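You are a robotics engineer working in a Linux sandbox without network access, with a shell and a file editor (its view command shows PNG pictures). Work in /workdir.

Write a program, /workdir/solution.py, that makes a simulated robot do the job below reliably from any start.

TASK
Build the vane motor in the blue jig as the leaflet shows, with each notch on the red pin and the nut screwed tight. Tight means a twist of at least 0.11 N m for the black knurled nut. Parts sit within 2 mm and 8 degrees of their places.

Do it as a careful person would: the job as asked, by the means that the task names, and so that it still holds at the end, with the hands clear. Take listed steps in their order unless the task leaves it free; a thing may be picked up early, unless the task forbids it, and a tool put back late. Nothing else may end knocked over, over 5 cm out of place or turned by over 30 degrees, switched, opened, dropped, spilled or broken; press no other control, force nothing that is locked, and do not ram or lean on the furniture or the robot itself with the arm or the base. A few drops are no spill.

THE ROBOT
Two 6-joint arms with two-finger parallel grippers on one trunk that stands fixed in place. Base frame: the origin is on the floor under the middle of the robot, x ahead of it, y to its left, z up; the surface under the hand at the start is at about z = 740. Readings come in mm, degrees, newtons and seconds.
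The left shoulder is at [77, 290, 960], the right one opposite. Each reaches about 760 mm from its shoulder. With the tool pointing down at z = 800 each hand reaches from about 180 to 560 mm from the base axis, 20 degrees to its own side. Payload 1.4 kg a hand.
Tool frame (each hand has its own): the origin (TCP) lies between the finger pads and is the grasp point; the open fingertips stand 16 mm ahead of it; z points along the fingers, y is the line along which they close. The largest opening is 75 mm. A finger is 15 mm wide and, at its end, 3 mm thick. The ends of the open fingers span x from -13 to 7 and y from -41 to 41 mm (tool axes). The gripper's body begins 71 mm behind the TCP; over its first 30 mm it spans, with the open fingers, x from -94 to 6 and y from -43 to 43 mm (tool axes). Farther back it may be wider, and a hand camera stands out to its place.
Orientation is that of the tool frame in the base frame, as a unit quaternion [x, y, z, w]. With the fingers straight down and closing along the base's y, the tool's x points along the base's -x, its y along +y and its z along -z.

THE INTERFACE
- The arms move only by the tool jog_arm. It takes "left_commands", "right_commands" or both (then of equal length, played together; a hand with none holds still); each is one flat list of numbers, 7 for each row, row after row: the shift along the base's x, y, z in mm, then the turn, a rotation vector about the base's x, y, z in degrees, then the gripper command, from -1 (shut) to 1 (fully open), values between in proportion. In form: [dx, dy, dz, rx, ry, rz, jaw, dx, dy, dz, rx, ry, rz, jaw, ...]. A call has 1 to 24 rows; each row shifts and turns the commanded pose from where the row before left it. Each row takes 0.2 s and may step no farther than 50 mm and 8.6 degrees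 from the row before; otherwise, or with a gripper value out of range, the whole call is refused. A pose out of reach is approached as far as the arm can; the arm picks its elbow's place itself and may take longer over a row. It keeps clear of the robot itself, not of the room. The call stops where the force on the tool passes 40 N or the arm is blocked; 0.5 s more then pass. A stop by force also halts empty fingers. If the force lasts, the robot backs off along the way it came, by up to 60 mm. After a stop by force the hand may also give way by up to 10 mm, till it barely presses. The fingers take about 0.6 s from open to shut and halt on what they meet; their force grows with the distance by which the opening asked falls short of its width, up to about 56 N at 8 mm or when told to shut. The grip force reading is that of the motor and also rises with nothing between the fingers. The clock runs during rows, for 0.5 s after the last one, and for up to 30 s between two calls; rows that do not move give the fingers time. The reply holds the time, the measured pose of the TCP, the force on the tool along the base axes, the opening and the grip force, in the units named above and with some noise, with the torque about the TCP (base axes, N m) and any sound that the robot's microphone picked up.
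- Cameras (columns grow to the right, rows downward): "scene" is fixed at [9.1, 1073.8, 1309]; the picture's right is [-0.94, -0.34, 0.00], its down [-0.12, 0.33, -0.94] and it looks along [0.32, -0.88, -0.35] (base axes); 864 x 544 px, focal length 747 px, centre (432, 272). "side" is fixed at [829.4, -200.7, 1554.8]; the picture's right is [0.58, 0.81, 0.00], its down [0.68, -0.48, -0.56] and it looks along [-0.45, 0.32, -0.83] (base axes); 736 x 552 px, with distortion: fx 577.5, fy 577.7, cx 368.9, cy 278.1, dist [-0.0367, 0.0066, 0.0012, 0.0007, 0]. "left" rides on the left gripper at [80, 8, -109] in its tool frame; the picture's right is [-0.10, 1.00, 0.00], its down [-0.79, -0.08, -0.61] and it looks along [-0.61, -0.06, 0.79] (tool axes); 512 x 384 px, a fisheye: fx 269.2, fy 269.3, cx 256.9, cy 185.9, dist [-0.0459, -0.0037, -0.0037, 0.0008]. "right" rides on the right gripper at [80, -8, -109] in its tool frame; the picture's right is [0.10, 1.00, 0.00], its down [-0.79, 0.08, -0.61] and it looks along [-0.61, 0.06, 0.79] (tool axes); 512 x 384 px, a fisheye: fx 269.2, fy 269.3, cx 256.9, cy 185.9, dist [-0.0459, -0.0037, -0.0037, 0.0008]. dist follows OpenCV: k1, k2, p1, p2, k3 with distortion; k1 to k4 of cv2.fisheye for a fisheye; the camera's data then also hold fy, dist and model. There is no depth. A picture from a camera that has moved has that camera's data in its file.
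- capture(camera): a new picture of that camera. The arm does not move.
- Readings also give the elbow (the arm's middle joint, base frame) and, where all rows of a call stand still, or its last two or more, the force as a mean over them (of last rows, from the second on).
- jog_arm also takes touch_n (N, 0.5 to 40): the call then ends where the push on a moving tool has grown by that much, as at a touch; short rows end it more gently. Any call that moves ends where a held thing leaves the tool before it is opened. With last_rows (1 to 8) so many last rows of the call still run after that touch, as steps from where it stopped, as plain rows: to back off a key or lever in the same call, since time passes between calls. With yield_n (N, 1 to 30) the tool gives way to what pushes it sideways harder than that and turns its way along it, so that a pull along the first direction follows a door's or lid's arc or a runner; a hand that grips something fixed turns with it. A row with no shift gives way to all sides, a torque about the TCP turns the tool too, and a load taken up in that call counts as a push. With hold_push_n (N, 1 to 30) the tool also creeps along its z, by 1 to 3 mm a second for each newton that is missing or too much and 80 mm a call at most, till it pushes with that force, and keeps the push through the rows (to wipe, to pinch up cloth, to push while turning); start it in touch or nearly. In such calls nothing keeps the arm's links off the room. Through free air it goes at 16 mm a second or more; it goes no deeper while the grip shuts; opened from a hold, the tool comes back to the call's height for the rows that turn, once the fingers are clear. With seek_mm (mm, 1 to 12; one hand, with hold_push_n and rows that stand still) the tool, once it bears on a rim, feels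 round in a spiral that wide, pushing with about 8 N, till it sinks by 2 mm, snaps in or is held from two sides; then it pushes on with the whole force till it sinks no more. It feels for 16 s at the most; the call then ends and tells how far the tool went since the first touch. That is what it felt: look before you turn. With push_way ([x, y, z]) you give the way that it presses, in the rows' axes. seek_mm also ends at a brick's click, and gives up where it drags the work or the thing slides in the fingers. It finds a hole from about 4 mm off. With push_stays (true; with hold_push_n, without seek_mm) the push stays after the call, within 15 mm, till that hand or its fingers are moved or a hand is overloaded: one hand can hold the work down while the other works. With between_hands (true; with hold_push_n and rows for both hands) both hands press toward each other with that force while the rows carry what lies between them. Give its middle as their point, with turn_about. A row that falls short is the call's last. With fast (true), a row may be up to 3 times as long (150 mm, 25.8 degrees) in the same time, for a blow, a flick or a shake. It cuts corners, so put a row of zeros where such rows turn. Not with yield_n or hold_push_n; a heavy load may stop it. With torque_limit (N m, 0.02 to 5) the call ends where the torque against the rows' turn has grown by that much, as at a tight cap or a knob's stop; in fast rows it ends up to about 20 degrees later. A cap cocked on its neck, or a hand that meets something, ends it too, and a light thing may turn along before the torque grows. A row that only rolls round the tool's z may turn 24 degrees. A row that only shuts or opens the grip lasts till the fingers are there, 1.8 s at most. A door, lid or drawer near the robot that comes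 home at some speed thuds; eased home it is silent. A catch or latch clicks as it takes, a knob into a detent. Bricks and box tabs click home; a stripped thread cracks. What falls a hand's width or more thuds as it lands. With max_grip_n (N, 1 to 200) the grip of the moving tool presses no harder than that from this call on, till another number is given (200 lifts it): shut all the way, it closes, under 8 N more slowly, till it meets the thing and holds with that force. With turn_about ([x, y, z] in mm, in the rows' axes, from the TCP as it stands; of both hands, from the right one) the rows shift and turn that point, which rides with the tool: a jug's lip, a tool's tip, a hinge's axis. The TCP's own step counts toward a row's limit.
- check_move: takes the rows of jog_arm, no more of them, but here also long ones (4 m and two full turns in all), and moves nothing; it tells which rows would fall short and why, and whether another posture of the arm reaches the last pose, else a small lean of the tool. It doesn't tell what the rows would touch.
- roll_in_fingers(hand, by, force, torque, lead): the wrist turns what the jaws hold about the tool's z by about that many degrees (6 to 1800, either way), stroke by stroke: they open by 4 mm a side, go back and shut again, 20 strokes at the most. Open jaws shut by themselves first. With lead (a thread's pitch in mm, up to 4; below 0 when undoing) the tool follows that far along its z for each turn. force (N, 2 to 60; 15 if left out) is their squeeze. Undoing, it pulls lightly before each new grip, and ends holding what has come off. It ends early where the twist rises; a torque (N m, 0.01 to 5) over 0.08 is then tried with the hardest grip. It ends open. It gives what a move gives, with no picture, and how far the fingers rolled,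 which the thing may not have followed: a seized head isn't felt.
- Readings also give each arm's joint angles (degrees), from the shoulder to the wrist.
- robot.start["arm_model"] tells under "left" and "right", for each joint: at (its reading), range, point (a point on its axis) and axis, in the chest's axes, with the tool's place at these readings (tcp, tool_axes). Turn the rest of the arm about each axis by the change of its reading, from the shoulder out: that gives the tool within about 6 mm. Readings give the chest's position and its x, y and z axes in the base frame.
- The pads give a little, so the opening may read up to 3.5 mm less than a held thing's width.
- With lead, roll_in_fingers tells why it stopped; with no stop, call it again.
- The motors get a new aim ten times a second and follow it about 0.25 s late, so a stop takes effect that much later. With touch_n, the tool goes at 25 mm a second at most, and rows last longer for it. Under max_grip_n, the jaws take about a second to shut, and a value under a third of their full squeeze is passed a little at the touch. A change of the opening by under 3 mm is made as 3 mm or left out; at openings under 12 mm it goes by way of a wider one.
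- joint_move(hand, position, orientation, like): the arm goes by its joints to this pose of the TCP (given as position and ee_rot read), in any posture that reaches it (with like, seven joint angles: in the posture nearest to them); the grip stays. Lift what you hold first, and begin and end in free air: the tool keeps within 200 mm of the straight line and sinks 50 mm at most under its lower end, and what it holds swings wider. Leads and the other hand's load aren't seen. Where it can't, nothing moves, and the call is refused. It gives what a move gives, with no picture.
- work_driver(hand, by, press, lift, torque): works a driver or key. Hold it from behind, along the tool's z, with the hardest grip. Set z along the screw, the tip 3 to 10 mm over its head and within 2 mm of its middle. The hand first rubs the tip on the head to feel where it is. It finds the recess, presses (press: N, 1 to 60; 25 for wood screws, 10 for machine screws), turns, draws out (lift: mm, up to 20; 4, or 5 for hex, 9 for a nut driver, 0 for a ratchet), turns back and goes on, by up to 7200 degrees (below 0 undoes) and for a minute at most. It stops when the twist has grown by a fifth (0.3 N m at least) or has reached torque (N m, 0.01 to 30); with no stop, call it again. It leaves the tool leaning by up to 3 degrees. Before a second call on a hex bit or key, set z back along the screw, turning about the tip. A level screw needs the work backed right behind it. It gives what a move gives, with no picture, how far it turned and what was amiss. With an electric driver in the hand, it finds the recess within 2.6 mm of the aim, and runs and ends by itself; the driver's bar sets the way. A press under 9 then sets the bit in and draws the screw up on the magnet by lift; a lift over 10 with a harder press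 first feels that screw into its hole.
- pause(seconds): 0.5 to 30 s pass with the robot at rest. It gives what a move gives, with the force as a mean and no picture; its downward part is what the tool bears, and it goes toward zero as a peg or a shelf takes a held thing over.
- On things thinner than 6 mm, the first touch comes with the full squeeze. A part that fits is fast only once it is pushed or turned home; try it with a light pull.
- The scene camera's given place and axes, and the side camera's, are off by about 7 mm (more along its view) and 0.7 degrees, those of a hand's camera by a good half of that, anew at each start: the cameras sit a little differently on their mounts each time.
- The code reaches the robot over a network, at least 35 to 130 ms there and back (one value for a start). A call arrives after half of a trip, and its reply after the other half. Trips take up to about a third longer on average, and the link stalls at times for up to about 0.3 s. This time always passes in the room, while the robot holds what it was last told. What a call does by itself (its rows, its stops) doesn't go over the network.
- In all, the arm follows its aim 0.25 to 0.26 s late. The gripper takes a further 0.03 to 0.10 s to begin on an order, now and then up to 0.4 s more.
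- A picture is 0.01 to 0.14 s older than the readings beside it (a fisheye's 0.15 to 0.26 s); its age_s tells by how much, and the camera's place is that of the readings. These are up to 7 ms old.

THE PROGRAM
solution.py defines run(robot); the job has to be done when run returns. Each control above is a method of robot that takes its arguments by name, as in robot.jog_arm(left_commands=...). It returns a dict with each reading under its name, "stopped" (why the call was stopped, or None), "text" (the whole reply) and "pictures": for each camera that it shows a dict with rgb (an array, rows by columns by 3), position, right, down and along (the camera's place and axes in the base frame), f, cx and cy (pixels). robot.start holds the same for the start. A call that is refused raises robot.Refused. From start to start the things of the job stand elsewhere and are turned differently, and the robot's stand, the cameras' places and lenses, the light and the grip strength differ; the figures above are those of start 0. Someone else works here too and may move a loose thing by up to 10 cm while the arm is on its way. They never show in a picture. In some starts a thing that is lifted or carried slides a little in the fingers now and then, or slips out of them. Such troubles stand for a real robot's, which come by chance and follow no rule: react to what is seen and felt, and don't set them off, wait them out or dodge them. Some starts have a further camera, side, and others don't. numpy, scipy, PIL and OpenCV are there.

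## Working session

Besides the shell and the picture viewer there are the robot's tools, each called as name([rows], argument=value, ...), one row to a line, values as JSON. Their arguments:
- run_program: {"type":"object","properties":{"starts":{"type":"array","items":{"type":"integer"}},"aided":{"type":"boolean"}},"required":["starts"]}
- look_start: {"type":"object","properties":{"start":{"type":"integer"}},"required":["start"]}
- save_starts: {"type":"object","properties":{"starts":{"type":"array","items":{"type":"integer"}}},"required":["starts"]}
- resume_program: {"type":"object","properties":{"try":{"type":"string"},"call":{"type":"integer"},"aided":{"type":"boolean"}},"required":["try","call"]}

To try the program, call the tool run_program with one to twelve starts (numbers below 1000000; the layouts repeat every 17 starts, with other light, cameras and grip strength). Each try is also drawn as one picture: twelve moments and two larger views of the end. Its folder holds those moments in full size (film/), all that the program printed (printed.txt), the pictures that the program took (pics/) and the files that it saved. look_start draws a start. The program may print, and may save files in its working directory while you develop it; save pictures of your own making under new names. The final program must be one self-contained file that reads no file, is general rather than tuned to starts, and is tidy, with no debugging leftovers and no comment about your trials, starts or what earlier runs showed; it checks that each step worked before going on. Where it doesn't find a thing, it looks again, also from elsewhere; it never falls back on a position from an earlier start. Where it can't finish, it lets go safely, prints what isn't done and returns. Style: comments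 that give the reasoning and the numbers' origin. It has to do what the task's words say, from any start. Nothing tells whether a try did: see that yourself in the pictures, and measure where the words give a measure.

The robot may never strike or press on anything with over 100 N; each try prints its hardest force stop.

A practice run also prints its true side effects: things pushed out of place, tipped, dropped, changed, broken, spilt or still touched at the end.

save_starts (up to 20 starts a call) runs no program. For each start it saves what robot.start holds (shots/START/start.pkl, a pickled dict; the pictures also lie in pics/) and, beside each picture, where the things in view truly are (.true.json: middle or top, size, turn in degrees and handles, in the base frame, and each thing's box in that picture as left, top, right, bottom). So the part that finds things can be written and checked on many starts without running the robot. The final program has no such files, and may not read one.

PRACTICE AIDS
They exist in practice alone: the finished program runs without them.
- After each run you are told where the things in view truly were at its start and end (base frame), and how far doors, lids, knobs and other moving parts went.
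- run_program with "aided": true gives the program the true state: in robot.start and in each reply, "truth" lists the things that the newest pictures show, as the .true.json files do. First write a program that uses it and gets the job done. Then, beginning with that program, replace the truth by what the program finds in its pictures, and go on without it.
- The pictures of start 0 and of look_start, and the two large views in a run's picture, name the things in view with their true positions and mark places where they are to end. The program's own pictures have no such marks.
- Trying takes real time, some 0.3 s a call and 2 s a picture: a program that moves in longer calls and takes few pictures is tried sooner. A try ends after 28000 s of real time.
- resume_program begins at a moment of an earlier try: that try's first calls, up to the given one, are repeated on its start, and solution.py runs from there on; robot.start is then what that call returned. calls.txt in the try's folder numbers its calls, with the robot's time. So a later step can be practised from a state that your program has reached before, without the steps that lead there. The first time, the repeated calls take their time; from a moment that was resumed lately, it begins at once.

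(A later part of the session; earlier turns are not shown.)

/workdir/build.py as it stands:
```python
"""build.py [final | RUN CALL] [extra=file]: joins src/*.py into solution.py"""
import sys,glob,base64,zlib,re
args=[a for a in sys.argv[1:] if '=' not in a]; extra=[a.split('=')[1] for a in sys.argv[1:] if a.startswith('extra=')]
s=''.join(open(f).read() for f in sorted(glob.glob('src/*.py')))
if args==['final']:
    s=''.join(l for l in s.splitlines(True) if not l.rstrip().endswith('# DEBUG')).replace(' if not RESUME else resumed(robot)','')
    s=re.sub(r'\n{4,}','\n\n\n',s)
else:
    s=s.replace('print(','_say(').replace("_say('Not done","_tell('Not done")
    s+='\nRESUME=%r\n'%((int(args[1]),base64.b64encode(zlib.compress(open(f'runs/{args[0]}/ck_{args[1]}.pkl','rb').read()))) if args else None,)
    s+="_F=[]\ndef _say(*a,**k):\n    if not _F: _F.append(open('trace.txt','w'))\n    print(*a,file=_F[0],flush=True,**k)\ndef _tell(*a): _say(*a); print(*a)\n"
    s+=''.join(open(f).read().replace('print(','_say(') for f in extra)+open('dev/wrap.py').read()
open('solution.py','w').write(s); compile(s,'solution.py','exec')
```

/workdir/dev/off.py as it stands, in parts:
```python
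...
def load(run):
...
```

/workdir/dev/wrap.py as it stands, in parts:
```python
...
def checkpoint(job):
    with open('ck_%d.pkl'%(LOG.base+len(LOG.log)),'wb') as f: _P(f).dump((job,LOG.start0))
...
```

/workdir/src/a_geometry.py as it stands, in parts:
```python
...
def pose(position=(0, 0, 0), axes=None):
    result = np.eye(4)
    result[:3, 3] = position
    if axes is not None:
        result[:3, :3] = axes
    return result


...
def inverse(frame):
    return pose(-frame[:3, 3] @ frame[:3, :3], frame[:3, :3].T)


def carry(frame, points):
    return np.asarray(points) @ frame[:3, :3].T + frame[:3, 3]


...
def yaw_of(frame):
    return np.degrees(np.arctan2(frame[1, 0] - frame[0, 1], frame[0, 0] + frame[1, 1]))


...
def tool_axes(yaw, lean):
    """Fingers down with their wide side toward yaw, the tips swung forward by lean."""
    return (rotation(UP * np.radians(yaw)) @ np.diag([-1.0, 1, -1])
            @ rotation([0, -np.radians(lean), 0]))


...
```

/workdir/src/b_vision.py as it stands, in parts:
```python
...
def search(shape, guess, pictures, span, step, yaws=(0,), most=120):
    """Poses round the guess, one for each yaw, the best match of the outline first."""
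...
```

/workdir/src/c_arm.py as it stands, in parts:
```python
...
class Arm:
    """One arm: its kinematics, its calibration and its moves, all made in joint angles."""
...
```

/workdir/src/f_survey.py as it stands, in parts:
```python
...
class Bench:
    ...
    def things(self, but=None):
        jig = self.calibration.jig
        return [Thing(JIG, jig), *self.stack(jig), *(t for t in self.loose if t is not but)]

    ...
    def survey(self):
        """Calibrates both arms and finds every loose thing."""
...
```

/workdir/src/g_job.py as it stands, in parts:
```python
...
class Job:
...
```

```bash
cd /workdir && cat > dev/t16.py <<'EOF'
exec(open('dev/off.py').read())
st,log,notes=pickle.load(open('runs/014_start5/log.pkl','rb'))
class R: start=st
A=Arm(R,'left')
T={}
for n in notes:
    if n[0] in('follow','pulse'): continue
    z,y,yaw,lean,xs,path,text=n
    m=re.search(r'\(row (\d+): ([^;]*); short by ([\d.]+)',text)
    if m and int(m[1])>6: T.setdefault((z,yaw,lean),{})[y]=(xs[int(m[1])-6]+float(m[3]),m[2][-8:])
    elif not m: T.setdefault((z,yaw,lean),{})[y]=(-xs[-1],'')
for k,v in T.items():
    F=pose((max(x for x,_ in v.values()),0,k[0]),tool_axes(k[1],k[2]))
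    print(k,' '.join('%d:%d%s'%(y,x,'' if w.endswith('body') else w) for y,(x,w) in v.items()),' cam',carry(F,[87,0,-118])[[0,2]].round(),'body',carry(F,[-44,0,-100])[[0,2]].round(),'wrist',carry(F,[-44,0,-186])[[0,2]].round())
print(A.pivots, inverse(A.home)@np.c_[A.pivots,np.ones(6)].T)
EOF
python3 dev/t16.py
```

```text
(760, -135, 0) -50:274 30:274 110:274 200:274  cam [336. 878.] body [243. 860.] wrist [243. 946.]
(760, -135, 16) -50:260 30:260 110:260 200:260  cam [342. 849.] body [250. 868.] wrist [266. 951.]
(760, -135, 30) -50:246 30:246 110:246  cam [341. 819.] body [254. 869.] wrist [285. 943.]
(760, -90, 0) -50:228 30:228 110:228 200:228 290:228  cam [228. 878.] body [228. 860.] wrist [228. 946.]
(760, -90, 16) -50:228 30:228 110:228 200:228 290:228  cam [228. 849.] body [228. 868.] wrist [228. 951.]
(760, -90, 30) -50:228 30:228 110:228 200:228 290:228  cam [228. 819.] body [228. 869.] wrist [228. 943.]
(760, -45, 0) -50:214 30:214 110:214 200:214 290:214  cam [152. 878.] body [245. 860.] wrist [245. 946.]
(760, -45, 16) -50:258 30:257 110:257 200:257 290:257  cam [176. 849.] body [268. 868.] wrist [252. 951.]
(760, -45, 30) -50:270 30:270 110:270 200:270 290:270  cam [175. 819.] body [262. 869.] wrist [231. 943.]
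(760, 0, 0) -50:171 30:170 110:170 200:190 290:205  cam [118. 878.] body [249. 860.] wrist [249. 946.]
(760, 0, 16) -50:296 30:296 110:296 200:296 290:296  cam [180. 849.] body [311. 868.] wrist [287. 951.]
(760, 0, 30) -50:314 30:314 110:315 200:315 290:314  cam [181. 819.] body [303. 869.] wrist [260. 943.]
(760, 45, 0) -50:211 30:210 110:210 200:210 290:210  cam [149. 878.] body [242. 860.] wrist [242. 946.]
(760, 45, 16) -50:272 30:270 110:270 200:270 290:270  cam [190. 849.] body [282. 868.] wrist [266. 951.]
(760, 45, 30) -50:284 30:284 110:284 200:284 290:284  cam [189. 819.] body [276. 869.] wrist [245. 943.]
(760, 90, 0) 200:228 290:228  cam [228. 878.] body [228. 860.] wrist [228. 946.]
(760, 90, 16) 200:-280 290:228  cam [228. 849.] body [228. 868.] wrist [228. 951.]
(760, 90, 30) 290:228  cam [228. 819.] body [228. 869.] wrist [228. 943.]
(860, -135, 0) -50:206 30:206 110:206 200:206  cam [268. 978.] body [175. 960.] wrist [ 175. 1046.]
(860, -135, 16) -50:204 30:204 110:204 200:204  cam [286. 949.] body [194. 968.] wrist [ 210. 1051.]
(860, -135, 30) -50:204 30:204 110:204  cam [299. 919.] body [212. 969.] wrist [ 243. 1043.]
(860, -90, 0) -50:207 30:207 110:207 200:207 290:207  cam [207. 978.] body [207. 960.] wrist [ 207. 1046.]
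(860, -90, 16) -50:207 30:207 110:207 200:207 290:207  cam [207. 949.] body [207. 968.] wrist [ 207. 1051.]
(860, -90, 30) -50:207 30:207 110:207 200:207 290:207  cam [207. 919.] body [207. 969.] wrist [ 207. 1043.]
(860, -45, 0) -50:199 30:199 110:199 200:199 290:199  cam [137. 978.] body [230. 960.] wrist [ 230. 1046.]
(860, -45, 16) -50:199 30:199 110:199 200:217 290:199  cam [135. 949.] body [227. 968.] wrist [ 211. 1051.]
(860, -45, 30) -50:199 30:199 110:199 200:224 290:199  cam [129. 919.] body [216. 969.] wrist [ 185. 1043.]
(860, 0, 0) -50:170 30:170 110:170 200:170 290:226  cam [139. 978.] body [270. 960.] wrist [ 270. 1046.]
(860, 0, 16) -50:170 30:170 110:170 200:170 290:260  cam [144. 949.] body [275. 968.] wrist [ 251. 1051.]
(860, 0, 30) -50:170 30:170 110:170 200:170 290:266  cam [132. 919.] body [254. 969.] wrist [ 211. 1043.]
(860, 45, 0) -50:199 30:199 110:199 200:199 290:199  cam [137. 978.] body [230. 960.] wrist [ 230. 1046.]
(860, 45, 16) -50:199 30:199 110:199 200:199 290:199  cam [117. 949.] body [209. 968.] wrist [ 193. 1051.]
(860, 45, 30) -50:-240 30:-210 110:199 200:199 290:199  cam [104. 919.] body [191. 969.] wrist [ 160. 1043.]
(860, 90, 0) 200:207 290:207  cam [207. 978.] body [207. 960.] wrist [ 207. 1046.]
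(860, 90, 16) 200:-280 290:207  cam [207. 949.] body [207. 968.] wrist [ 207. 1051.]
(860, 90, 30) 290:207  cam [207. 919.] body [207. 969.] wrist [ 207. 1043.]
[[  59.88  299.92  919.2 ]
 [  77.18  289.83  960.1 ]
 [ 132.3   257.55 1216.3 ]
 [ 349.95  130.44 1225.1 ]
 [ 384.46  110.25 1151.3 ]
 [ 350.35  129.84 1115.8 ]] [[ 247.15  229.8   174.47  -43.59  -78.14  -43.95]
 [ 171.44  160.94  125.89   -0.6   -19.83    0.05]
 [  63.53   22.75 -233.04 -240.29 -166.25 -130.99]
 [   1.      1.      1.      1.      1.      1.  ]]
```

```bash
cd /workdir
cat > dev/x5.py <<'EOF'
def run(robot):
    job=Job(robot); B=job.bench
    try: B.survey()
    finally: checkpoint(job)
    for t in B.things(): print('found',t.shape.name,t.frame[:2,3].round(),round(yaw_of(t.frame)))
EOF
python3 build.py extra=dev/x5.py
```

```text
(no output)
```

run_program(starts=[102,103,104,105,106,107,108,109,110], aided=true)

```text
start 102: the program ran to its end; ended at 62 s after 34 calls; force stops 0; side effects: none; picture: runs/015_start102/film.png
truly, at the start (base frame, mm): ball bearing middle [503.0, -141.0, 744.0], turned -51.0 degrees; bronze end plate middle [451.0, 224.0, 745.0], turned -91.0 degrees; ball bearing middle [331.0, -7.0, 744.0], turned 112.0 degrees; bronze end plate middle [552.0, 177.0, 745.0], turned -141.0 degrees; dark motor cylinder middle [399.0, 74.0, 752.0], turned 69.0 degrees; slotted rotor middle [322.0, 137.0, 778.0], turned -178.0 degrees; fibre vane middle [543.0, -56.0, 755.0], turned -102.0 degrees; fibre vane middle [510.0, -49.0, 755.0], turned -102.0 degrees; fibre vane middle [477.0, -42.0, 755.0], turned -102.0 degrees; fibre vane middle [443.0, -35.0, 755.0], turned -102.0 degrees; black knurled nut middle [581.0, -177.0, 748.0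], turned 7.0 degrees; blue tray middle [420.0, 572.0, 771.0], turned -90.0 degrees; nylon parts holder middle [522.0, -52.0, 756.0], turned 78.0 degrees; yellow-taped bundle middle [185.0, -480.0, 758.0], turned -179.0 degrees; fine P400 sanding disc middle [590.0, 373.0, 761.0], turned 115.0 degrees; red-taped bundle middle [115.0, -480.0, 758.0], turned -180.0 degrees
truly, at the end (base frame, mm): ball bearing middle [503.0, -141.0, 744.0], turned -51.0 degrees; bronze end plate middle [451.0, 224.0, 745.0], turned -91.0 degrees; ball bearing middle [331.0, -7.0, 744.0], turned 112.0 degrees; bronze end plate middle [552.0, 177.0, 745.0], turned -141.0 degrees; dark motor cylinder middle [399.0, 74.0, 752.0], turned 69.0 degrees; slotted rotor middle [322.0, 137.0, 778.0], turned -178.0 degrees; fibre vane middle [543.0, -56.0, 755.0], turned -102.0 degrees; fibre vane middle [510.0, -49.0, 755.0], turned -102.0 degrees; fibre vane middle [477.0, -42.0, 755.0], turned -102.0 degrees; fibre vane middle [443.0, -35.0, 755.0], turned -102.0 degrees; black knurled nut middle [581.0, -177.0, 748.0], turned 7.0 degrees; nylon parts holder middle [522.0, -52.0, 756.0], turned 78.0 degrees; leaflet middle [738.0, 61.0, 873.0], turned -90.0 degrees; blue tray middle [420.0, 572.0, 771.0], turned -90.0 degrees; fine P400 sanding disc middle [590.0, 373.0, 761.0], turned 115.0 degrees; medium P240 sanding disc middle [735.0, 369.0, 761.0], turned 95.0 degrees
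calls 34 cpu 43

start 103: the program ran to its end; ended at 62 s after 34 calls; force stops 0; side effects: none; picture: runs/015_start103/film.png
truly, at the start (base frame, mm): ball bearing middle [321.0, -99.0, 744.0], turned -117.0 degrees; bronze end plate middle [358.0, 225.0, 745.0], turned -86.0 degrees; ball bearing middle [454.0, -171.0, 744.0], turned 55.0 degrees; bronze end plate middle [586.0, 158.0, 745.0], turned -17.0 degrees; dark motor cylinder middle [395.0, 93.0, 752.0], turned -53.0 degrees; slotted rotor middle [578.0, -128.0, 778.0], turned 1.0 degrees; fibre vane middle [525.0, -30.0, 755.0], turned -91.0 degrees; fibre vane middle [491.0, -29.0, 755.0], turned -91.0 degrees; fibre vane middle [457.0, -28.0, 755.0], turned -91.0 degrees; fibre vane middle [423.0, -27.0, 755.0], turned -91.0 degrees; black knurled nut middle [495.0, 192.0, 748.0], turned 79.0 degrees; blue tray middle [420.0, 572.0, 771.0], turned -90.0 degrees; nylon parts holder middle [503.0, -29.0, 756.0], turned 89.0 degrees; fine P400 sanding disc middle [590.0, 373.0, 761.0], turned 115.0 degrees; wooden bar holder middle [603.0, 572.0, 768.0], turned -90.0 degrees; yellow-taped bundle middle [185.0, -480.0, 758.0], turned -179.0 degrees
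truly, at the end (base frame, mm): ball bearing middle [321.0, -99.0, 744.0], turned -117.0 degrees; bronze end plate middle [358.0, 225.0, 745.0], turned -86.0 degrees; ball bearing middle [454.0, -171.0, 744.0], turned 55.0 degrees; bronze end plate middle [586.0, 158.0, 745.0], turned -17.0 degrees; dark motor cylinder middle [395.0, 93.0, 752.0], turned -53.0 degrees; slotted rotor middle [578.0, -128.0, 778.0], turned 1.0 degrees; fibre vane middle [525.0, -30.0, 755.0], turned -91.0 degrees; fibre vane middle [491.0, -29.0, 755.0], turned -91.0 degrees; fibre vane middle [457.0, -28.0, 755.0], turned -91.0 degrees; fibre vane middle [423.0, -27.0, 755.0], turned -91.0 degrees; black knurled nut middle [495.0, 192.0, 748.0], turned 79.0 degrees; nylon parts holder middle [503.0, -29.0, 756.0], turned 89.0 degrees; leaflet middle [749.0, 50.0, 873.0], turned -90.0 degrees; blue tray middle [420.0, 572.0, 771.0], turned -90.0 degrees; fine P400 sanding disc middle [590.0, 373.0, 761.0], turned 115.0 degrees; medium P240 sanding disc middle [735.0, 369.0, 761.0], turned 95.0 degrees
calls 34 cpu 43

start 104: the program ran to its end; ended at 64 s after 34 calls; force stops 0; side effects: none; picture: runs/015_start104/film.png
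truly, at the start (base frame, mm): ball bearing middle [606.0, -93.0, 744.0], turned 19.0 degrees; bronze end plate middle [458.0, 66.0, 745.0], turned -85.0 degrees; ball bearing middle [370.0, -82.0, 744.0], turned -81.0 degrees; bronze end plate middle [595.0, 93.0, 745.0], turned -5.0 degrees; dark motor cylinder middle [571.0, 9.0, 752.0], turned 49.0 degrees; slotted rotor middle [380.0, 1.0, 778.0], turned 178.0 degrees; fibre vane middle [495.0, -202.0, 755.0], turned -109.0 degrees; fibre vane middle [463.0, -190.0, 755.0], turned -109.0 degrees; fibre vane middle [431.0, -179.0, 755.0], turned -109.0 degrees; fibre vane middle [399.0, -168.0, 755.0], turned -109.0 degrees; black knurled nut middle [487.0, -297.0, 748.0], turned 28.0 degrees; blue tray middle [420.0, 422.0, 771.0], turned -90.0 degrees; nylon parts holder middle [475.0, -194.0, 756.0], turned 71.0 degrees; wooden bar holder middle [603.0, 422.0, 768.0], turned -90.0 degrees; fine P400 sanding disc middle [590.0, 223.0, 761.0], turned 115.0 degrees
truly, at the end (base frame, mm): ball bearing middle [606.0, -93.0, 744.0], turned 19.0 degrees; bronze end plate middle [458.0, 66.0, 745.0], turned -85.0 degrees; ball bearing middle [370.0, -82.0, 744.0], turned -81.0 degrees; bronze end plate middle [595.0, 93.0, 745.0], turned -5.0 degrees; dark motor cylinder middle [571.0, 9.0, 752.0], turned 49.0 degrees; slotted rotor middle [380.0, 1.0, 778.0], turned 178.0 degrees; fibre vane middle [495.0, -202.0, 755.0], turned -109.0 degrees; fibre vane middle [463.0, -190.0, 755.0], turned -109.0 degrees; fibre vane middle [431.0, -179.0, 755.0], turned -109.0 degrees; fibre vane middle [399.0, -168.0, 755.0], turned -109.0 degrees; black knurled nut middle [487.0, -297.0, 748.0], turned 28.0 degrees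; nylon parts holder middle [475.0, -194.0, 756.0], turned 71.0 degrees; leaflet middle [749.0, -112.0, 873.0], turned -91.0 degrees; blue tray middle [420.0, 422.0, 771.0], turned -90.0 degrees; fine P400 sanding disc middle [590.0, 223.0, 761.0], turned 115.0 degrees; medium P240 sanding disc middle [735.0, 219.0, 761.0], turned 95.0 degrees
calls 34 cpu 44

start 105: the program ran to its end; ended at 66 s after 34 calls; force stops 0; side effects: none; picture: runs/015_start105/film.png
truly, at the start (base frame, mm): ball bearing middle [430.0, -280.0, 744.0], turned 125.0 degrees; bronze end plate middle [443.0, 110.0, 745.0], turned -68.0 degrees; ball bearing middle [545.0, 40.0, 744.0], turned -153.0 degrees; bronze end plate middle [527.0, 127.0, 745.0], turned -89.0 degrees; dark motor cylinder middle [376.0, -5.0, 752.0], turned -25.0 degrees; slotted rotor middle [296.0, -176.0, 778.0], turned -91.0 degrees; fibre vane middle [454.0, -170.0, 755.0], turned -88.0 degrees; fibre vane middle [420.0, -172.0, 755.0], turned -88.0 degrees; fibre vane middle [386.0, -173.0, 755.0], turned -88.0 degrees; fibre vane middle [352.0, -174.0, 755.0], turned -88.0 degrees; black knurled nut middle [272.0, -35.0, 748.0], turned 94.0 degrees; nylon parts holder middle [432.0, -171.0, 756.0], turned 92.0 degrees; leaflet middle [693.0, -49.0, 873.0], turned -91.0 degrees; fine P400 sanding disc middle [540.0, 273.0, 761.0], turned 115.0 degrees
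truly, at the end (base frame, mm): ball bearing middle [430.0, -280.0, 744.0], turned 125.0 degrees; bronze end plate middle [443.0, 110.0, 745.0], turned -68.0 degrees; ball bearing middle [545.0, 40.0, 744.0], turned -153.0 degrees; bronze end plate middle [527.0, 127.0, 745.0], turned -89.0 degrees; dark motor cylinder middle [376.0, -5.0, 752.0], turned -25.0 degrees; slotted rotor middle [296.0, -176.0, 778.0], turned -91.0 degrees; fibre vane middle [454.0, -170.0, 755.0], turned -88.0 degrees; fibre vane middle [420.0, -172.0, 755.0], turned -88.0 degrees; fibre vane middle [386.0, -173.0, 755.0], turned -88.0 degrees; fibre vane middle [352.0, -174.0, 755.0], turned -88.0 degrees; black knurled nut middle [272.0, -35.0, 748.0], turned 94.0 degrees; nylon parts holder middle [432.0, -171.0, 756.0], turned 92.0 degrees; leaflet middle [693.0, -49.0, 873.0], turned -91.0 degrees; blue tray middle [370.0, 472.0, 771.0], turned -90.0 degrees; fine P400 sanding disc middle [540.0, 273.0, 761.0], turned 115.0 degrees; wooden bar holder middle [553.0, 472.0, 768.0], turned -90.0 degrees
calls 34 cpu 41

start 106: the program ran to its end; ended at 68 s after 34 calls; force stops 0; side effects: none; picture: runs/015_start106/film.png
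truly, at the start (base frame, mm): ball bearing middle [433.0, 141.0, 744.0], turned -159.0 degrees; bronze end plate middle [339.0, 217.0, 745.0], turned -75.0 degrees; ball bearing middle [319.0, -101.0, 744.0], turned 79.0 degrees; bronze end plate middle [438.0, 221.0, 745.0], turned -95.0 degrees; dark motor cylinder middle [193.0, 15.0, 752.0], turned -112.0 degrees; slotted rotor middle [246.0, 108.0, 778.0], turned -23.0 degrees; fibre vane middle [369.0, -33.0, 755.0], turned -97.0 degrees; fibre vane middle [335.0, -29.0, 755.0], turned -97.0 degrees; fibre vane middle [301.0, -24.0, 755.0], turned -97.0 degrees; fibre vane middle [267.0, -20.0, 755.0], turned -97.0 degrees; black knurled nut middle [256.0, -117.0, 748.0], turned -57.0 degrees; nylon parts holder middle [347.0, -30.0, 756.0], turned 83.0 degrees; leaflet middle [597.0, 3.0, 873.0], turned -91.0 degrees; fine P400 sanding disc middle [440.0, 373.0, 761.0], turned 115.0 degrees; medium P240 sanding disc middle [585.0, 369.0, 761.0], turned 95.0 degrees
truly, at the end (base frame, mm): ball bearing middle [433.0, 141.0, 744.0], turned -159.0 degrees; bronze end plate middle [339.0, 217.0, 745.0], turned -75.0 degrees; ball bearing middle [319.0, -101.0, 744.0], turned 79.0 degrees; bronze end plate middle [438.0, 221.0, 745.0], turned -95.0 degrees; dark motor cylinder middle [193.0, 15.0, 752.0], turned -112.0 degrees; slotted rotor middle [246.0, 108.0, 778.0], turned -23.0 degrees; fibre vane middle [369.0, -33.0, 755.0], turned -97.0 degrees; fibre vane middle [335.0, -29.0, 755.0], turned -97.0 degrees; fibre vane middle [301.0, -24.0, 755.0], turned -97.0 degrees; fibre vane middle [267.0, -20.0, 755.0], turned -97.0 degrees; black knurled nut middle [256.0, -117.0, 748.0], turned -57.0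 degrees; nylon parts holder middle [347.0, -30.0, 756.0], turned 83.0 degrees; leaflet middle [597.0, 3.0, 873.0], turned -91.0 degrees; fine P400 sanding disc middle [440.0, 373.0, 761.0], turned 115.0 degrees; blue tray middle [270.0, 572.0, 771.0], turned -90.0 degrees; wooden bar holder middle [453.0, 572.0, 768.0], turned -90.0 degrees
calls 34 cpu 44

start 107: the program ran to its end; ended at 63 s after 34 calls; force stops 0; side effects: none; picture: runs/015_start107/film.png
truly, at the start (base frame, mm): ball bearing middle [287.0, -116.0, 744.0], turned -13.0 degrees; bronze end plate middle [238.0, 113.0, 745.0], turned -105.0 degrees; ball bearing middle [279.0, -53.0, 744.0], turned 36.0 degrees; bronze end plate middle [324.0, 98.0, 745.0], turned 91.0 degrees; dark motor cylinder middle [466.0, 198.0, 752.0], turned 36.0 degrees; slotted rotor middle [460.0, -118.0, 778.0], turned -125.0 degrees; fibre vane middle [454.0, -11.0, 755.0], turned -76.0 degrees; fibre vane middle [421.0, -20.0, 755.0], turned -76.0 degrees; fibre vane middle [389.0, -28.0, 755.0], turned -76.0 degrees; fibre vane middle [356.0, -36.0, 755.0], turned -76.0 degrees; black knurled nut middle [421.0, -213.0, 748.0], turned -34.0 degrees; nylon parts holder middle [433.0, -17.0, 756.0], turned 104.0 degrees; leaflet middle [651.0, -18.0, 873.0], turned -89.0 degrees; fine P400 sanding disc middle [490.0, 373.0, 761.0], turned 115.0 degrees
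truly, at the end (base frame, mm): ball bearing middle [287.0, -116.0, 744.0], turned -13.0 degrees; bronze end plate middle [238.0, 113.0, 745.0], turned -105.0 degrees; ball bearing middle [279.0, -53.0, 744.0], turned 36.0 degrees; bronze end plate middle [324.0, 98.0, 745.0], turned 91.0 degrees; dark motor cylinder middle [466.0, 198.0, 752.0], turned 36.0 degrees; slotted rotor middle [460.0, -118.0, 778.0], turned -125.0 degrees; fibre vane middle [454.0, -11.0, 755.0], turned -76.0 degrees; fibre vane middle [421.0, -20.0, 755.0], turned -76.0 degrees; fibre vane middle [389.0, -28.0, 755.0], turned -76.0 degrees; fibre vane middle [356.0, -36.0, 755.0], turned -76.0 degrees; black knurled nut middle [421.0, -213.0, 748.0], turned -34.0 degrees; nylon parts holder middle [433.0, -17.0, 756.0], turned 104.0 degrees; leaflet middle [651.0, -18.0, 873.0], turned -89.0 degrees; fine P400 sanding disc middle [490.0, 373.0, 761.0], turned 115.0 degrees; blue tray middle [320.0, 572.0, 771.0], turned -90.0 degrees; wooden bar holder middle [503.0, 572.0, 768.0], turned -90.0 degrees
calls 34 cpu 41

start 108: the program ran to its end; ended at 61 s after 34 calls; force stops 0; side effects: none; picture: runs/015_start108/film.png
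truly, at the start (base frame, mm): ball bearing middle [396.0, -180.0, 744.0], turned -59.0 degrees; bronze end plate middle [478.0, 164.0, 745.0], turned -105.0 degrees; ball bearing middle [591.0, 12.0, 744.0], turned -156.0 degrees; bronze end plate middle [591.0, 98.0, 745.0], turned 57.0 degrees; dark motor cylinder middle [308.0, 115.0, 752.0], turned 87.0 degrees; slotted rotor middle [486.0, -214.0, 778.0], turned -144.0 degrees; fibre vane middle [458.0, -73.0, 755.0], turned -96.0 degrees; fibre vane middle [424.0, -69.0, 755.0], turned -96.0 degrees; fibre vane middle [390.0, -65.0, 755.0], turned -96.0 degrees; fibre vane middle [357.0, -61.0, 755.0], turned -96.0 degrees; black knurled nut middle [421.0, 96.0, 748.0], turned 16.0 degrees; nylon parts holder middle [436.0, -70.0, 756.0], turned 84.0 degrees; fine P400 sanding disc middle [590.0, 323.0, 761.0], turned 115.0 degrees; blue tray middle [420.0, 522.0, 771.0], turned -90.0 degrees
truly, at the end (base frame, mm): ball bearing middle [396.0, -180.0, 744.0], turned -59.0 degrees; bronze end plate middle [478.0, 164.0, 745.0], turned -105.0 degrees; ball bearing middle [591.0, 12.0, 744.0], turned -156.0 degrees; bronze end plate middle [591.0, 98.0, 745.0], turned 57.0 degrees; dark motor cylinder middle [308.0, 115.0, 752.0], turned 87.0 degrees; slotted rotor middle [486.0, -214.0, 778.0], turned -144.0 degrees; fibre vane middle [458.0, -73.0, 755.0], turned -96.0 degrees; fibre vane middle [424.0, -69.0, 755.0], turned -96.0 degrees; fibre vane middle [390.0, -65.0, 755.0], turned -96.0 degrees; fibre vane middle [357.0, -61.0, 755.0], turned -96.0 degrees; black knurled nut middle [421.0, 96.0, 748.0], turned 16.0 degrees; nylon parts holder middle [436.0, -70.0, 756.0], turned 84.0 degrees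; leaflet middle [749.0, 0.0, 873.0], turned -90.0 degrees; blue tray middle [420.0, 522.0, 771.0], turned -90.0 degrees; fine P400 sanding disc middle [590.0, 323.0, 761.0], turned 115.0 degrees; wooden bar holder middle [603.0, 522.0, 768.0], turned -90.0 degrees
calls 34 cpu 40

start 109: the program ran to its end; ended at 61 s after 34 calls; force stops 0; side effects: none; picture: runs/015_start109/film.png
truly, at the start (base frame, mm): ball bearing middle [543.0, 148.0, 744.0], turned -94.0 degrees; bronze end plate middle [439.0, 205.0, 745.0], turned -78.0 degrees; ball bearing middle [372.0, 25.0, 744.0], turned -138.0 degrees; bronze end plate middle [540.0, 63.0, 745.0], turned 125.0 degrees; dark motor cylinder middle [273.0, 35.0, 752.0], turned -19.0 degrees; slotted rotor middle [362.0, 47.0, 778.0], turned 123.0 degrees; fibre vane middle [477.0, -74.0, 755.0], turned -102.0 degrees; fibre vane middle [444.0, -67.0, 755.0], turned -102.0 degrees; fibre vane middle [411.0, -60.0, 755.0], turned -102.0 degrees; fibre vane middle [377.0, -53.0, 755.0], turned -102.0 degrees; black knurled nut middle [387.0, -198.0, 748.0], turned 153.0 degrees; nylon parts holder middle [456.0, -70.0, 756.0], turned 78.0 degrees; fine P400 sanding disc middle [540.0, 373.0, 761.0], turned 115.0 degrees; leaflet middle [700.0, 37.0, 873.0], turned -90.0 degrees
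truly, at the end (base frame, mm): ball bearing middle [543.0, 148.0, 744.0], turned -94.0 degrees; bronze end plate middle [439.0, 205.0, 745.0], turned -78.0 degrees; ball bearing middle [372.0, 25.0, 744.0], turned -138.0 degrees; bronze end plate middle [540.0, 63.0, 745.0], turned 125.0 degrees; dark motor cylinder middle [273.0, 35.0, 752.0], turned -19.0 degrees; slotted rotor middle [362.0, 47.0, 778.0], turned 123.0 degrees; fibre vane middle [477.0, -74.0, 755.0], turned -102.0 degrees; fibre vane middle [444.0, -67.0, 755.0], turned -102.0 degrees; fibre vane middle [411.0, -60.0, 755.0], turned -102.0 degrees; fibre vane middle [377.0, -53.0, 755.0], turned -102.0 degrees; black knurled nut middle [387.0, -198.0, 748.0], turned 153.0 degrees; nylon parts holder middle [456.0, -70.0, 756.0], turned 78.0 degrees; leaflet middle [700.0, 37.0, 873.0], turned -90.0 degrees; blue tray middle [370.0, 572.0, 771.0], turned -90.0 degrees; fine P400 sanding disc middle [540.0, 373.0, 761.0], turned 115.0 degrees; medium P240 sanding disc middle [685.0, 369.0, 761.0], turned 95.0 degrees
calls 34 cpu 42

start 110: the program ran to its end; ended at 65 s after 34 calls; force stops 0; side effects: none; picture: runs/015_start110/film.png
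truly, at the start (base frame, mm): ball bearing middle [529.0, -197.0, 744.0], turned 69.0 degrees; bronze end plate middle [341.0, 217.0, 745.0], turned -70.0 degrees; ball bearing middle [411.0, 204.0, 744.0], turned -179.0 degrees; bronze end plate middle [493.0, 234.0, 745.0], turned 22.0 degrees; dark motor cylinder middle [537.0, 84.0, 752.0], turned 71.0 degrees; slotted rotor middle [319.0, 99.0, 778.0], turned 39.0 degrees; fibre vane middle [502.0, -41.0, 755.0], turned -106.0 degrees; fibre vane middle [469.0, -32.0, 755.0], turned -106.0 degrees; fibre vane middle [436.0, -23.0, 755.0], turned -106.0 degrees; fibre vane middle [403.0, -13.0, 755.0], turned -106.0 degrees; black knurled nut middle [307.0, -111.0, 748.0], turned 176.0 degrees; blue tray middle [370.0, 572.0, 771.0], turned -90.0 degrees; nylon parts holder middle [480.0, -35.0, 756.0], turned 74.0 degrees; fine P400 sanding disc middle [540.0, 373.0, 761.0], turned 115.0 degrees; wooden bar holder middle [553.0, 572.0, 768.0], turned -90.0 degrees; leaflet middle [694.0, 56.0, 873.0], turned -90.0 degrees
truly, at the end (base frame, mm): ball bearing middle [529.0, -197.0, 744.0], turned 69.0 degrees; bronze end plate middle [341.0, 217.0, 745.0], turned -70.0 degrees; ball bearing middle [411.0, 204.0, 744.0], turned -179.0 degrees; bronze end plate middle [493.0, 234.0, 745.0], turned 22.0 degrees; dark motor cylinder middle [537.0, 84.0, 752.0], turned 71.0 degrees; slotted rotor middle [319.0, 99.0, 778.0], turned 39.0 degrees; fibre vane middle [502.0, -41.0, 755.0], turned -106.0 degrees; fibre vane middle [469.0, -32.0, 755.0], turned -106.0 degrees; fibre vane middle [436.0, -23.0, 755.0], turned -106.0 degrees; fibre vane middle [403.0, -13.0, 755.0], turned -106.0 degrees; black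 knurled nut middle [307.0, -111.0, 748.0], turned 176.0 degrees; nylon parts holder middle [480.0, -35.0, 756.0], turned 74.0 degrees; leaflet middle [694.0, 56.0, 873.0], turned -90.0 degrees; blue tray middle [370.0, 572.0, 771.0], turned -90.0 degrees; fine P400 sanding disc middle [540.0, 373.0, 761.0], turned 115.0 degrees; wooden bar holder middle [553.0, 572.0, 768.0], turned -90.0 degrees
calls 34 cpu 43
```

run_program(starts=[111,112,113,114,115,116,117,118], aided=true)

```text
start 111: the program ran to its end; ended at 67 s after 34 calls; force stops 0; side effects: none; picture: runs/016_start111/film.png
truly, at the start (base frame, mm): ball bearing middle [298.0, -234.0, 744.0], turned 157.0 degrees; bronze end plate middle [258.0, 215.0, 745.0], turned -97.0 degrees; ball bearing middle [207.0, -13.0, 744.0], turned 155.0 degrees; bronze end plate middle [436.0, 68.0, 745.0], turned 48.0 degrees; dark motor cylinder middle [233.0, 128.0, 752.0], turned 156.0 degrees; slotted rotor middle [229.0, -102.0, 778.0], turned -169.0 degrees; fibre vane middle [392.0, -29.0, 755.0], turned -91.0 degrees; fibre vane middle [358.0, -28.0, 755.0], turned -91.0 degrees; fibre vane middle [324.0, -28.0, 755.0], turned -91.0 degrees; fibre vane middle [290.0, -27.0, 755.0], turned -91.0 degrees; black knurled nut middle [233.0, 52.0, 748.0], turned 56.0 degrees; nylon parts holder middle [370.0, -29.0, 756.0], turned 89.0 degrees; fine P400 sanding disc middle [440.0, 373.0, 761.0], turned 115.0 degrees; leaflet middle [599.0, 43.0, 873.0], turned -89.0 degrees; medium P240 sanding disc middle [585.0, 369.0, 761.0], turned 95.0 degrees
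truly, at the end (base frame, mm): ball bearing middle [298.0, -234.0, 744.0], turned 157.0 degrees; bronze end plate middle [258.0, 215.0, 745.0], turned -97.0 degrees; ball bearing middle [207.0, -13.0, 744.0], turned 155.0 degrees; bronze end plate middle [436.0, 68.0, 745.0], turned 48.0 degrees; dark motor cylinder middle [233.0, 128.0, 752.0], turned 156.0 degrees; slotted rotor middle [229.0, -102.0, 778.0], turned -169.0 degrees; fibre vane middle [392.0, -29.0, 755.0], turned -91.0 degrees; fibre vane middle [358.0, -28.0, 755.0], turned -91.0 degrees; fibre vane middle [324.0, -28.0, 755.0], turned -91.0 degrees; fibre vane middle [290.0, -27.0, 755.0], turned -91.0 degrees; black knurled nut middle [233.0, 52.0, 748.0], turned 56.0 degrees; nylon parts holder middle [370.0, -29.0, 756.0], turned 89.0 degrees; leaflet middle [599.0, 43.0, 873.0], turned -89.0 degrees; fine P400 sanding disc middle [440.0, 373.0, 761.0], turned 115.0 degrees; blue tray middle [270.0, 572.0, 771.0], turned -90.0 degrees; wooden bar holder middle [453.0, 572.0, 768.0], turned -90.0 degrees
calls 34 cpu 44

start 112: the program ran to its end; ended at 58 s after 34 calls; force stops 0; side effects: none; picture: runs/016_start112/film.png
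truly, at the start (base frame, mm): ball bearing middle [366.0, -233.0, 744.0], turned 49.0 degrees; bronze end plate middle [357.0, 114.0, 745.0], turned -83.0 degrees; ball bearing middle [585.0, -80.0, 744.0], turned -138.0 degrees; bronze end plate middle [562.0, 148.0, 745.0], turned 40.0 degrees; dark motor cylinder middle [421.0, -5.0, 752.0], turned -96.0 degrees; slotted rotor middle [561.0, -187.0, 778.0], turned -176.0 degrees; fibre vane middle [442.0, -122.0, 755.0], turned -81.0 degrees; fibre vane middle [408.0, -127.0, 755.0], turned -81.0 degrees; fibre vane middle [375.0, -133.0, 755.0], turned -81.0 degrees; fibre vane middle [341.0, -138.0, 755.0], turned -81.0 degrees; black knurled nut middle [312.0, -35.0, 748.0], turned -88.0 degrees; nylon parts holder middle [420.0, -125.0, 756.0], turned 99.0 degrees
truly, at the end (base frame, mm): ball bearing middle [366.0, -233.0, 744.0], turned 49.0 degrees; bronze end plate middle [357.0, 114.0, 745.0], turned -83.0 degrees; ball bearing middle [585.0, -80.0, 744.0], turned -138.0 degrees; bronze end plate middle [562.0, 148.0, 745.0], turned 40.0 degrees; dark motor cylinder middle [421.0, -5.0, 752.0], turned -96.0 degrees; slotted rotor middle [561.0, -187.0, 778.0], turned -176.0 degrees; fibre vane middle [442.0, -122.0, 755.0], turned -81.0 degrees; fibre vane middle [408.0, -127.0, 755.0], turned -81.0 degrees; fibre vane middle [375.0, -133.0, 755.0], turned -81.0 degrees; fibre vane middle [341.0, -138.0, 755.0], turned -81.0 degrees; black knurled nut middle [312.0, -35.0, 748.0], turned -88.0 degrees; nylon parts holder middle [420.0, -125.0, 756.0], turned 99.0 degrees; leaflet middle [732.0, -59.0, 873.0], turned -90.0 degrees; blue tray middle [420.0, 472.0, 771.0], turned -90.0 degrees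; fine P400 sanding disc middle [590.0, 273.0, 761.0], turned 115.0 degrees; medium P240 sanding disc middle [735.0, 269.0, 761.0], turned 95.0 degrees
truly, parts that move: brown tube carton left wall turns from 90 (shut) to 0 (open) degrees: 2 at the start, 2 to 2 on the way, 2 at the end
calls 34 cpu 44

start 113: the program ran to its end; ended at 69 s after 34 calls; force stops 0; side effects: none; picture: runs/016_start113/film.png
truly, at the start (base frame, mm): ball bearing middle [539.0, 68.0, 744.0], turned -131.0 degrees; bronze end plate middle [403.0, 97.0, 745.0], turned -92.0 degrees; ball bearing middle [510.0, -241.0, 744.0], turned 85.0 degrees; bronze end plate middle [496.0, 135.0, 745.0], turned 96.0 degrees; dark motor cylinder middle [311.0, -25.0, 752.0], turned -40.0 degrees; slotted rotor middle [351.0, -216.0, 778.0], turned 86.0 degrees; fibre vane middle [411.0, -136.0, 755.0], turned -92.0 degrees; fibre vane middle [377.0, -134.0, 755.0], turned -92.0 degrees; fibre vane middle [343.0, -133.0, 755.0], turned -92.0 degrees; fibre vane middle [309.0, -131.0, 755.0], turned -92.0 degrees; black knurled nut middle [297.0, 62.0, 748.0], turned -173.0 degrees; blue tray middle [370.0, 472.0, 771.0], turned -90.0 degrees; nylon parts holder middle [389.0, -135.0, 756.0], turned 88.0 degrees; wooden bar holder middle [553.0, 472.0, 768.0], turned -90.0 degrees; fine P400 sanding disc middle [540.0, 273.0, 761.0], turned 115.0 degrees; leaflet middle [701.0, -42.0, 873.0], turned -89.0 degrees
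truly, at the end (base frame, mm): ball bearing middle [539.0, 68.0, 744.0], turned -131.0 degrees; bronze end plate middle [403.0, 97.0, 745.0], turned -92.0 degrees; ball bearing middle [510.0, -241.0, 744.0], turned 85.0 degrees; bronze end plate middle [496.0, 135.0, 745.0], turned 96.0 degrees; dark motor cylinder middle [311.0, -25.0, 752.0], turned -40.0 degrees; slotted rotor middle [351.0, -216.0, 778.0], turned 86.0 degrees; fibre vane middle [411.0, -136.0, 755.0], turned -92.0 degrees; fibre vane middle [377.0, -134.0, 755.0], turned -92.0 degrees; fibre vane middle [343.0, -133.0, 755.0], turned -92.0 degrees; fibre vane middle [309.0, -131.0, 755.0], turned -92.0 degrees; black knurled nut middle [297.0, 62.0, 748.0], turned -173.0 degrees; nylon parts holder middle [389.0, -135.0, 756.0], turned 88.0 degrees; leaflet middle [701.0, -42.0, 873.0], turned -89.0 degrees; blue tray middle [370.0, 472.0, 771.0], turned -90.0 degrees; fine P400 sanding disc middle [540.0, 273.0, 761.0], turned 115.0 degrees; medium P240 sanding disc middle [685.0, 269.0, 761.0], turned 95.0 degrees
calls 34 cpu 45

start 114: the program ran to its end; ended at 57 s after 32 calls; force stops 0; side effects: none; picture: runs/016_start114/film.png
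truly, at the start (base frame, mm): ball bearing middle [390.0, 91.0, 744.0], turned 92.0 degrees; bronze end plate middle [449.0, 272.0, 745.0], turned -91.0 degrees; ball bearing middle [396.0, -88.0, 744.0], turned -131.0 degrees; bronze end plate middle [444.0, 163.0, 745.0], turned 116.0 degrees; dark motor cylinder middle [628.0, 179.0, 752.0], turned 109.0 degrees; slotted rotor middle [485.0, -170.0, 778.0], turned -29.0 degrees; fibre vane middle [493.0, 14.0, 755.0], turned -85.0 degrees; fibre vane middle [459.0, 11.0, 755.0], turned -85.0 degrees; fibre vane middle [425.0, 8.0, 755.0], turned -85.0 degrees; fibre vane middle [391.0, 5.0, 755.0], turned -85.0 degrees; black knurled nut middle [639.0, 30.0, 748.0], turned 23.0 degrees; nylon parts holder middle [471.0, 12.0, 756.0], turned 95.0 degrees; yellow-taped bundle middle [235.0, -430.0, 758.0], turned -179.0 degrees; red-taped bundle middle [165.0, -430.0, 758.0], turned -180.0 degrees; fine P400 sanding disc middle [640.0, 423.0, 761.0], turned 115.0 degrees
truly, at the end (base frame, mm): ball bearing middle [390.0, 91.0, 744.0], turned 92.0 degrees; bronze end plate middle [449.0, 272.0, 745.0], turned -91.0 degrees; ball bearing middle [396.0, -88.0, 744.0], turned -131.0 degrees; bronze end plate middle [444.0, 163.0, 745.0], turned 116.0 degrees; dark motor cylinder middle [628.0, 179.0, 752.0], turned 109.0 degrees; slotted rotor middle [485.0, -170.0, 778.0], turned -29.0 degrees; fibre vane middle [493.0, 14.0, 755.0], turned -85.0 degrees; fibre vane middle [459.0, 11.0, 755.0], turned -85.0 degrees; fibre vane middle [425.0, 8.0, 755.0], turned -85.0 degrees; fibre vane middle [391.0, 5.0, 755.0], turned -85.0 degrees; black knurled nut middle [639.0, 30.0, 748.0], turned 23.0 degrees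; nylon parts holder middle [471.0, 12.0, 756.0], turned 95.0 degrees; leaflet middle [794.0, 110.0, 873.0], turned -92.0 degrees; fine P400 sanding disc middle [640.0, 423.0, 761.0], turned 115.0 degrees; blue tray middle [470.0, 622.0, 771.0], turned -90.0 degrees
calls 32 cpu 43

start 115: the program ran to its end; ended at 58 s after 34 calls; force stops 0; side effects: none; picture: runs/016_start115/film.png
truly, at the start (base frame, mm): ball bearing middle [284.0, 2.0, 744.0], turned 87.0 degrees; bronze end plate middle [397.0, 245.0, 745.0], turned -79.0 degrees; ball bearing middle [527.0, 96.0, 744.0], turned -107.0 degrees; bronze end plate middle [540.0, 275.0, 745.0], turned -90.0 degrees; dark motor cylinder middle [331.0, 142.0, 752.0], turned 61.0 degrees; slotted rotor middle [501.0, 274.0, 778.0], turned 125.0 degrees; fibre vane middle [456.0, 31.0, 755.0], turned -89.0 degrees; fibre vane middle [422.0, 31.0, 755.0], turned -89.0 degrees; fibre vane middle [388.0, 31.0, 755.0], turned -89.0 degrees; fibre vane middle [354.0, 30.0, 755.0], turned -89.0 degrees; black knurled nut middle [538.0, 151.0, 748.0], turned -71.0 degrees; yellow-taped bundle middle [135.0, -430.0, 758.0], turned -179.0 degrees; red-taped bundle middle [65.0, -430.0, 758.0], turned -180.0 degrees; nylon parts holder middle [434.0, 31.0, 756.0], turned 91.0 degrees; fine P400 sanding disc middle [540.0, 423.0, 761.0], turned 115.0 degrees
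truly, at the end (base frame, mm): ball bearing middle [284.0, 2.0, 744.0], turned 87.0 degrees; bronze end plate middle [397.0, 245.0, 745.0], turned -79.0 degrees; ball bearing middle [527.0, 96.0, 744.0], turned -107.0 degrees; bronze end plate middle [540.0, 275.0, 745.0], turned -90.0 degrees; dark motor cylinder middle [331.0, 142.0, 752.0], turned 61.0 degrees; slotted rotor middle [501.0, 274.0, 778.0], turned 125.0 degrees; fibre vane middle [456.0, 31.0, 755.0], turned -89.0 degrees; fibre vane middle [422.0, 31.0, 755.0], turned -89.0 degrees; fibre vane middle [388.0, 31.0, 755.0], turned -89.0 degrees; fibre vane middle [354.0, 30.0, 755.0], turned -89.0 degrees; black knurled nut middle [538.0, 151.0, 748.0], turned -71.0 degrees; nylon parts holder middle [434.0, 31.0, 756.0], turned 91.0 degrees; leaflet middle [692.0, 90.0, 873.0], turned -88.0 degrees; fine P400 sanding disc middle [540.0, 423.0, 761.0], turned 115.0 degrees; blue tray middle [370.0, 622.0, 771.0], turned -90.0 degrees; medium P240 sanding disc middle [685.0, 419.0, 761.0], turned 95.0 degrees
truly, parts that move: brown tube carton left wall turns from 90 (shut) to 0 (open) degrees: 2 at the start, 2 to 2 on the way, 2 at the end
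calls 34 cpu 43

start 116: the program ran to its end; ended at 63 s after 34 calls; force stops 0; side effects: none; picture: runs/016_start116/film.png
truly, at the start (base frame, mm): ball bearing middle [597.0, 179.0, 744.0], turned -121.0 degrees; bronze end plate middle [352.0, 271.0, 745.0], turned -86.0 degrees; ball bearing middle [339.0, 17.0, 744.0], turned -105.0 degrees; bronze end plate middle [557.0, 274.0, 745.0], turned -85.0 degrees; dark motor cylinder middle [391.0, 164.0, 752.0], turned -112.0 degrees; slotted rotor middle [525.0, 201.0, 778.0], turned 169.0 degrees; fibre vane middle [525.0, -4.0, 755.0], turned -74.0 degrees; fibre vane middle [492.0, -13.0, 755.0], turned -74.0 degrees; fibre vane middle [459.0, -22.0, 755.0], turned -74.0 degrees; fibre vane middle [427.0, -32.0, 755.0], turned -74.0 degrees; black knurled nut middle [568.0, -126.0, 748.0], turned 11.0 degrees; blue tray middle [420.0, 622.0, 771.0], turned -90.0 degrees; nylon parts holder middle [504.0, -10.0, 756.0], turned 106.0 degrees; fine P400 sanding disc middle [590.0, 423.0, 761.0], turned 115.0 degrees; yellow-taped bundle middle [185.0, -430.0, 758.0], turned -179.0 degrees; red-taped bundle middle [115.0, -430.0, 758.0], turned -180.0 degrees
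truly, at the end (base frame, mm): ball bearing middle [597.0, 179.0, 744.0], turned -121.0 degrees; bronze end plate middle [352.0, 271.0, 745.0], turned -86.0 degrees; ball bearing middle [339.0, 17.0, 744.0], turned -105.0 degrees; bronze end plate middle [557.0, 274.0, 745.0], turned -85.0 degrees; dark motor cylinder middle [391.0, 164.0, 752.0], turned -112.0 degrees; slotted rotor middle [525.0, 201.0, 778.0], turned 169.0 degrees; fibre vane middle [525.0, -4.0, 755.0], turned -74.0 degrees; fibre vane middle [492.0, -13.0, 755.0], turned -74.0 degrees; fibre vane middle [459.0, -22.0, 755.0], turned -74.0 degrees; fibre vane middle [427.0, -32.0, 755.0], turned -74.0 degrees; black knurled nut middle [568.0, -126.0, 748.0], turned 11.0 degrees; nylon parts holder middle [504.0, -10.0, 756.0], turned 106.0 degrees; leaflet middle [734.0, 95.0, 873.0], turned -89.0 degrees; blue tray middle [420.0, 622.0, 771.0], turned -90.0 degrees; fine P400 sanding disc middle [590.0, 423.0, 761.0], turned 115.0 degrees; medium P240 sanding disc middle [735.0, 419.0, 761.0], turned 95.0 degrees
calls 34 cpu 43

start 117: the program ran to its end; ended at 60 s after 34 calls; force stops 0; side effects: none; picture: runs/016_start117/film.png
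truly, at the start (base frame, mm): ball bearing middle [301.0, -20.0, 744.0], turned -74.0 degrees; bronze end plate middle [338.0, 223.0, 745.0], turned -100.0 degrees; ball bearing middle [352.0, -192.0, 744.0], turned -75.0 degrees; bronze end plate middle [512.0, 182.0, 745.0], turned 41.0 degrees; dark motor cylinder middle [325.0, 137.0, 752.0], turned -95.0 degrees; slotted rotor middle [436.0, -112.0, 778.0], turned 30.0 degrees; fibre vane middle [481.0, -21.0, 755.0], turned -78.0 degrees; fibre vane middle [448.0, -28.0, 755.0], turned -78.0 degrees; fibre vane middle [414.0, -35.0, 755.0], turned -78.0 degrees; fibre vane middle [381.0, -42.0, 755.0], turned -78.0 degrees; black knurled nut middle [554.0, -119.0, 748.0], turned -174.0 degrees; nylon parts holder middle [459.0, -25.0, 756.0], turned 102.0 degrees; fine P400 sanding disc middle [540.0, 373.0, 761.0], turned 115.0 degrees; leaflet middle [701.0, -20.0, 873.0], turned -90.0 degrees; yellow-taped bundle middle [135.0, -480.0, 758.0], turned -179.0 degrees
truly, at the end (base frame, mm): ball bearing middle [301.0, -20.0, 744.0], turned -74.0 degrees; bronze end plate middle [338.0, 223.0, 745.0], turned -100.0 degrees; ball bearing middle [352.0, -192.0, 744.0], turned -75.0 degrees; bronze end plate middle [512.0, 182.0, 745.0], turned 41.0 degrees; dark motor cylinder middle [325.0, 137.0, 752.0], turned -95.0 degrees; slotted rotor middle [436.0, -112.0, 778.0], turned 30.0 degrees; fibre vane middle [481.0, -21.0, 755.0], turned -78.0 degrees; fibre vane middle [448.0, -28.0, 755.0], turned -78.0 degrees; fibre vane middle [414.0, -35.0, 755.0], turned -78.0 degrees; fibre vane middle [381.0, -42.0, 755.0], turned -78.0 degrees; black knurled nut middle [554.0, -119.0, 748.0], turned -174.0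 degrees; nylon parts holder middle [459.0, -25.0, 756.0], turned 102.0 degrees; leaflet middle [701.0, -20.0, 873.0], turned -90.0 degrees; blue tray middle [370.0, 572.0, 771.0], turned -90.0 degrees; fine P400 sanding disc middle [540.0, 373.0, 761.0], turned 115.0 degrees; wooden bar holder middle [553.0, 572.0, 768.0], turned -90.0 degrees
calls 34 cpu 44

start 118: the program ran to its end; ended at 61 s after 34 calls; force stops 0; side effects: none; picture: runs/016_start118/film.png
truly, at the start (base frame, mm): ball bearing middle [471.0, 80.0, 744.0], turned -60.0 degrees; bronze end plate middle [257.0, 227.0, 745.0], turned -89.0 degrees; ball bearing middle [226.0, 4.0, 744.0], turned -119.0 degrees; bronze end plate middle [341.0, 296.0, 745.0], turned 99.0 degrees; dark motor cylinder middle [476.0, 163.0, 752.0], turned -170.0 degrees; slotted rotor middle [393.0, -97.0, 778.0], turned 179.0 degrees; fibre vane middle [403.0, -14.0, 755.0], turned -81.0 degrees; fibre vane middle [369.0, -19.0, 755.0], turned -81.0 degrees; fibre vane middle [336.0, -24.0, 755.0], turned -81.0 degrees; fibre vane middle [302.0, -29.0, 755.0], turned -81.0 degrees; black knurled nut middle [276.0, 113.0, 748.0], turned 69.0 degrees; yellow-taped bundle middle [85.0, -430.0, 758.0], turned -179.0 degrees; fine P400 sanding disc middle [490.0, 423.0, 761.0], turned 115.0 degrees; nylon parts holder middle [381.0, -17.0, 756.0], turned 99.0 degrees; red-taped bundle middle [15.0, -430.0, 758.0], turned -180.0 degrees; leaflet middle [635.0, 98.0, 873.0], turned -94.0 degrees
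truly, at the end (base frame, mm): ball bearing middle [471.0, 80.0, 744.0], turned -60.0 degrees; bronze end plate middle [257.0, 227.0, 745.0], turned -89.0 degrees; ball bearing middle [226.0, 4.0, 744.0], turned -119.0 degrees; bronze end plate middle [341.0, 296.0, 745.0], turned 99.0 degrees; dark motor cylinder middle [476.0, 163.0, 752.0], turned -170.0 degrees; slotted rotor middle [393.0, -97.0, 778.0], turned 179.0 degrees; fibre vane middle [403.0, -14.0, 755.0], turned -81.0 degrees; fibre vane middle [369.0, -19.0, 755.0], turned -81.0 degrees; fibre vane middle [336.0, -24.0, 755.0], turned -81.0 degrees; fibre vane middle [302.0, -29.0, 755.0], turned -81.0 degrees; black knurled nut middle [276.0, 113.0, 748.0], turned 69.0 degrees; nylon parts holder middle [381.0, -17.0, 756.0], turned 99.0 degrees; leaflet middle [635.0, 98.0, 873.0], turned -94.0 degrees; fine P400 sanding disc middle [490.0, 423.0, 761.0], turned 115.0 degrees; blue tray middle [320.0, 622.0, 771.0], turned -90.0 degrees; wooden bar holder middle [503.0, 622.0, 768.0], turned -90.0 degrees
calls 34 cpu 44
```

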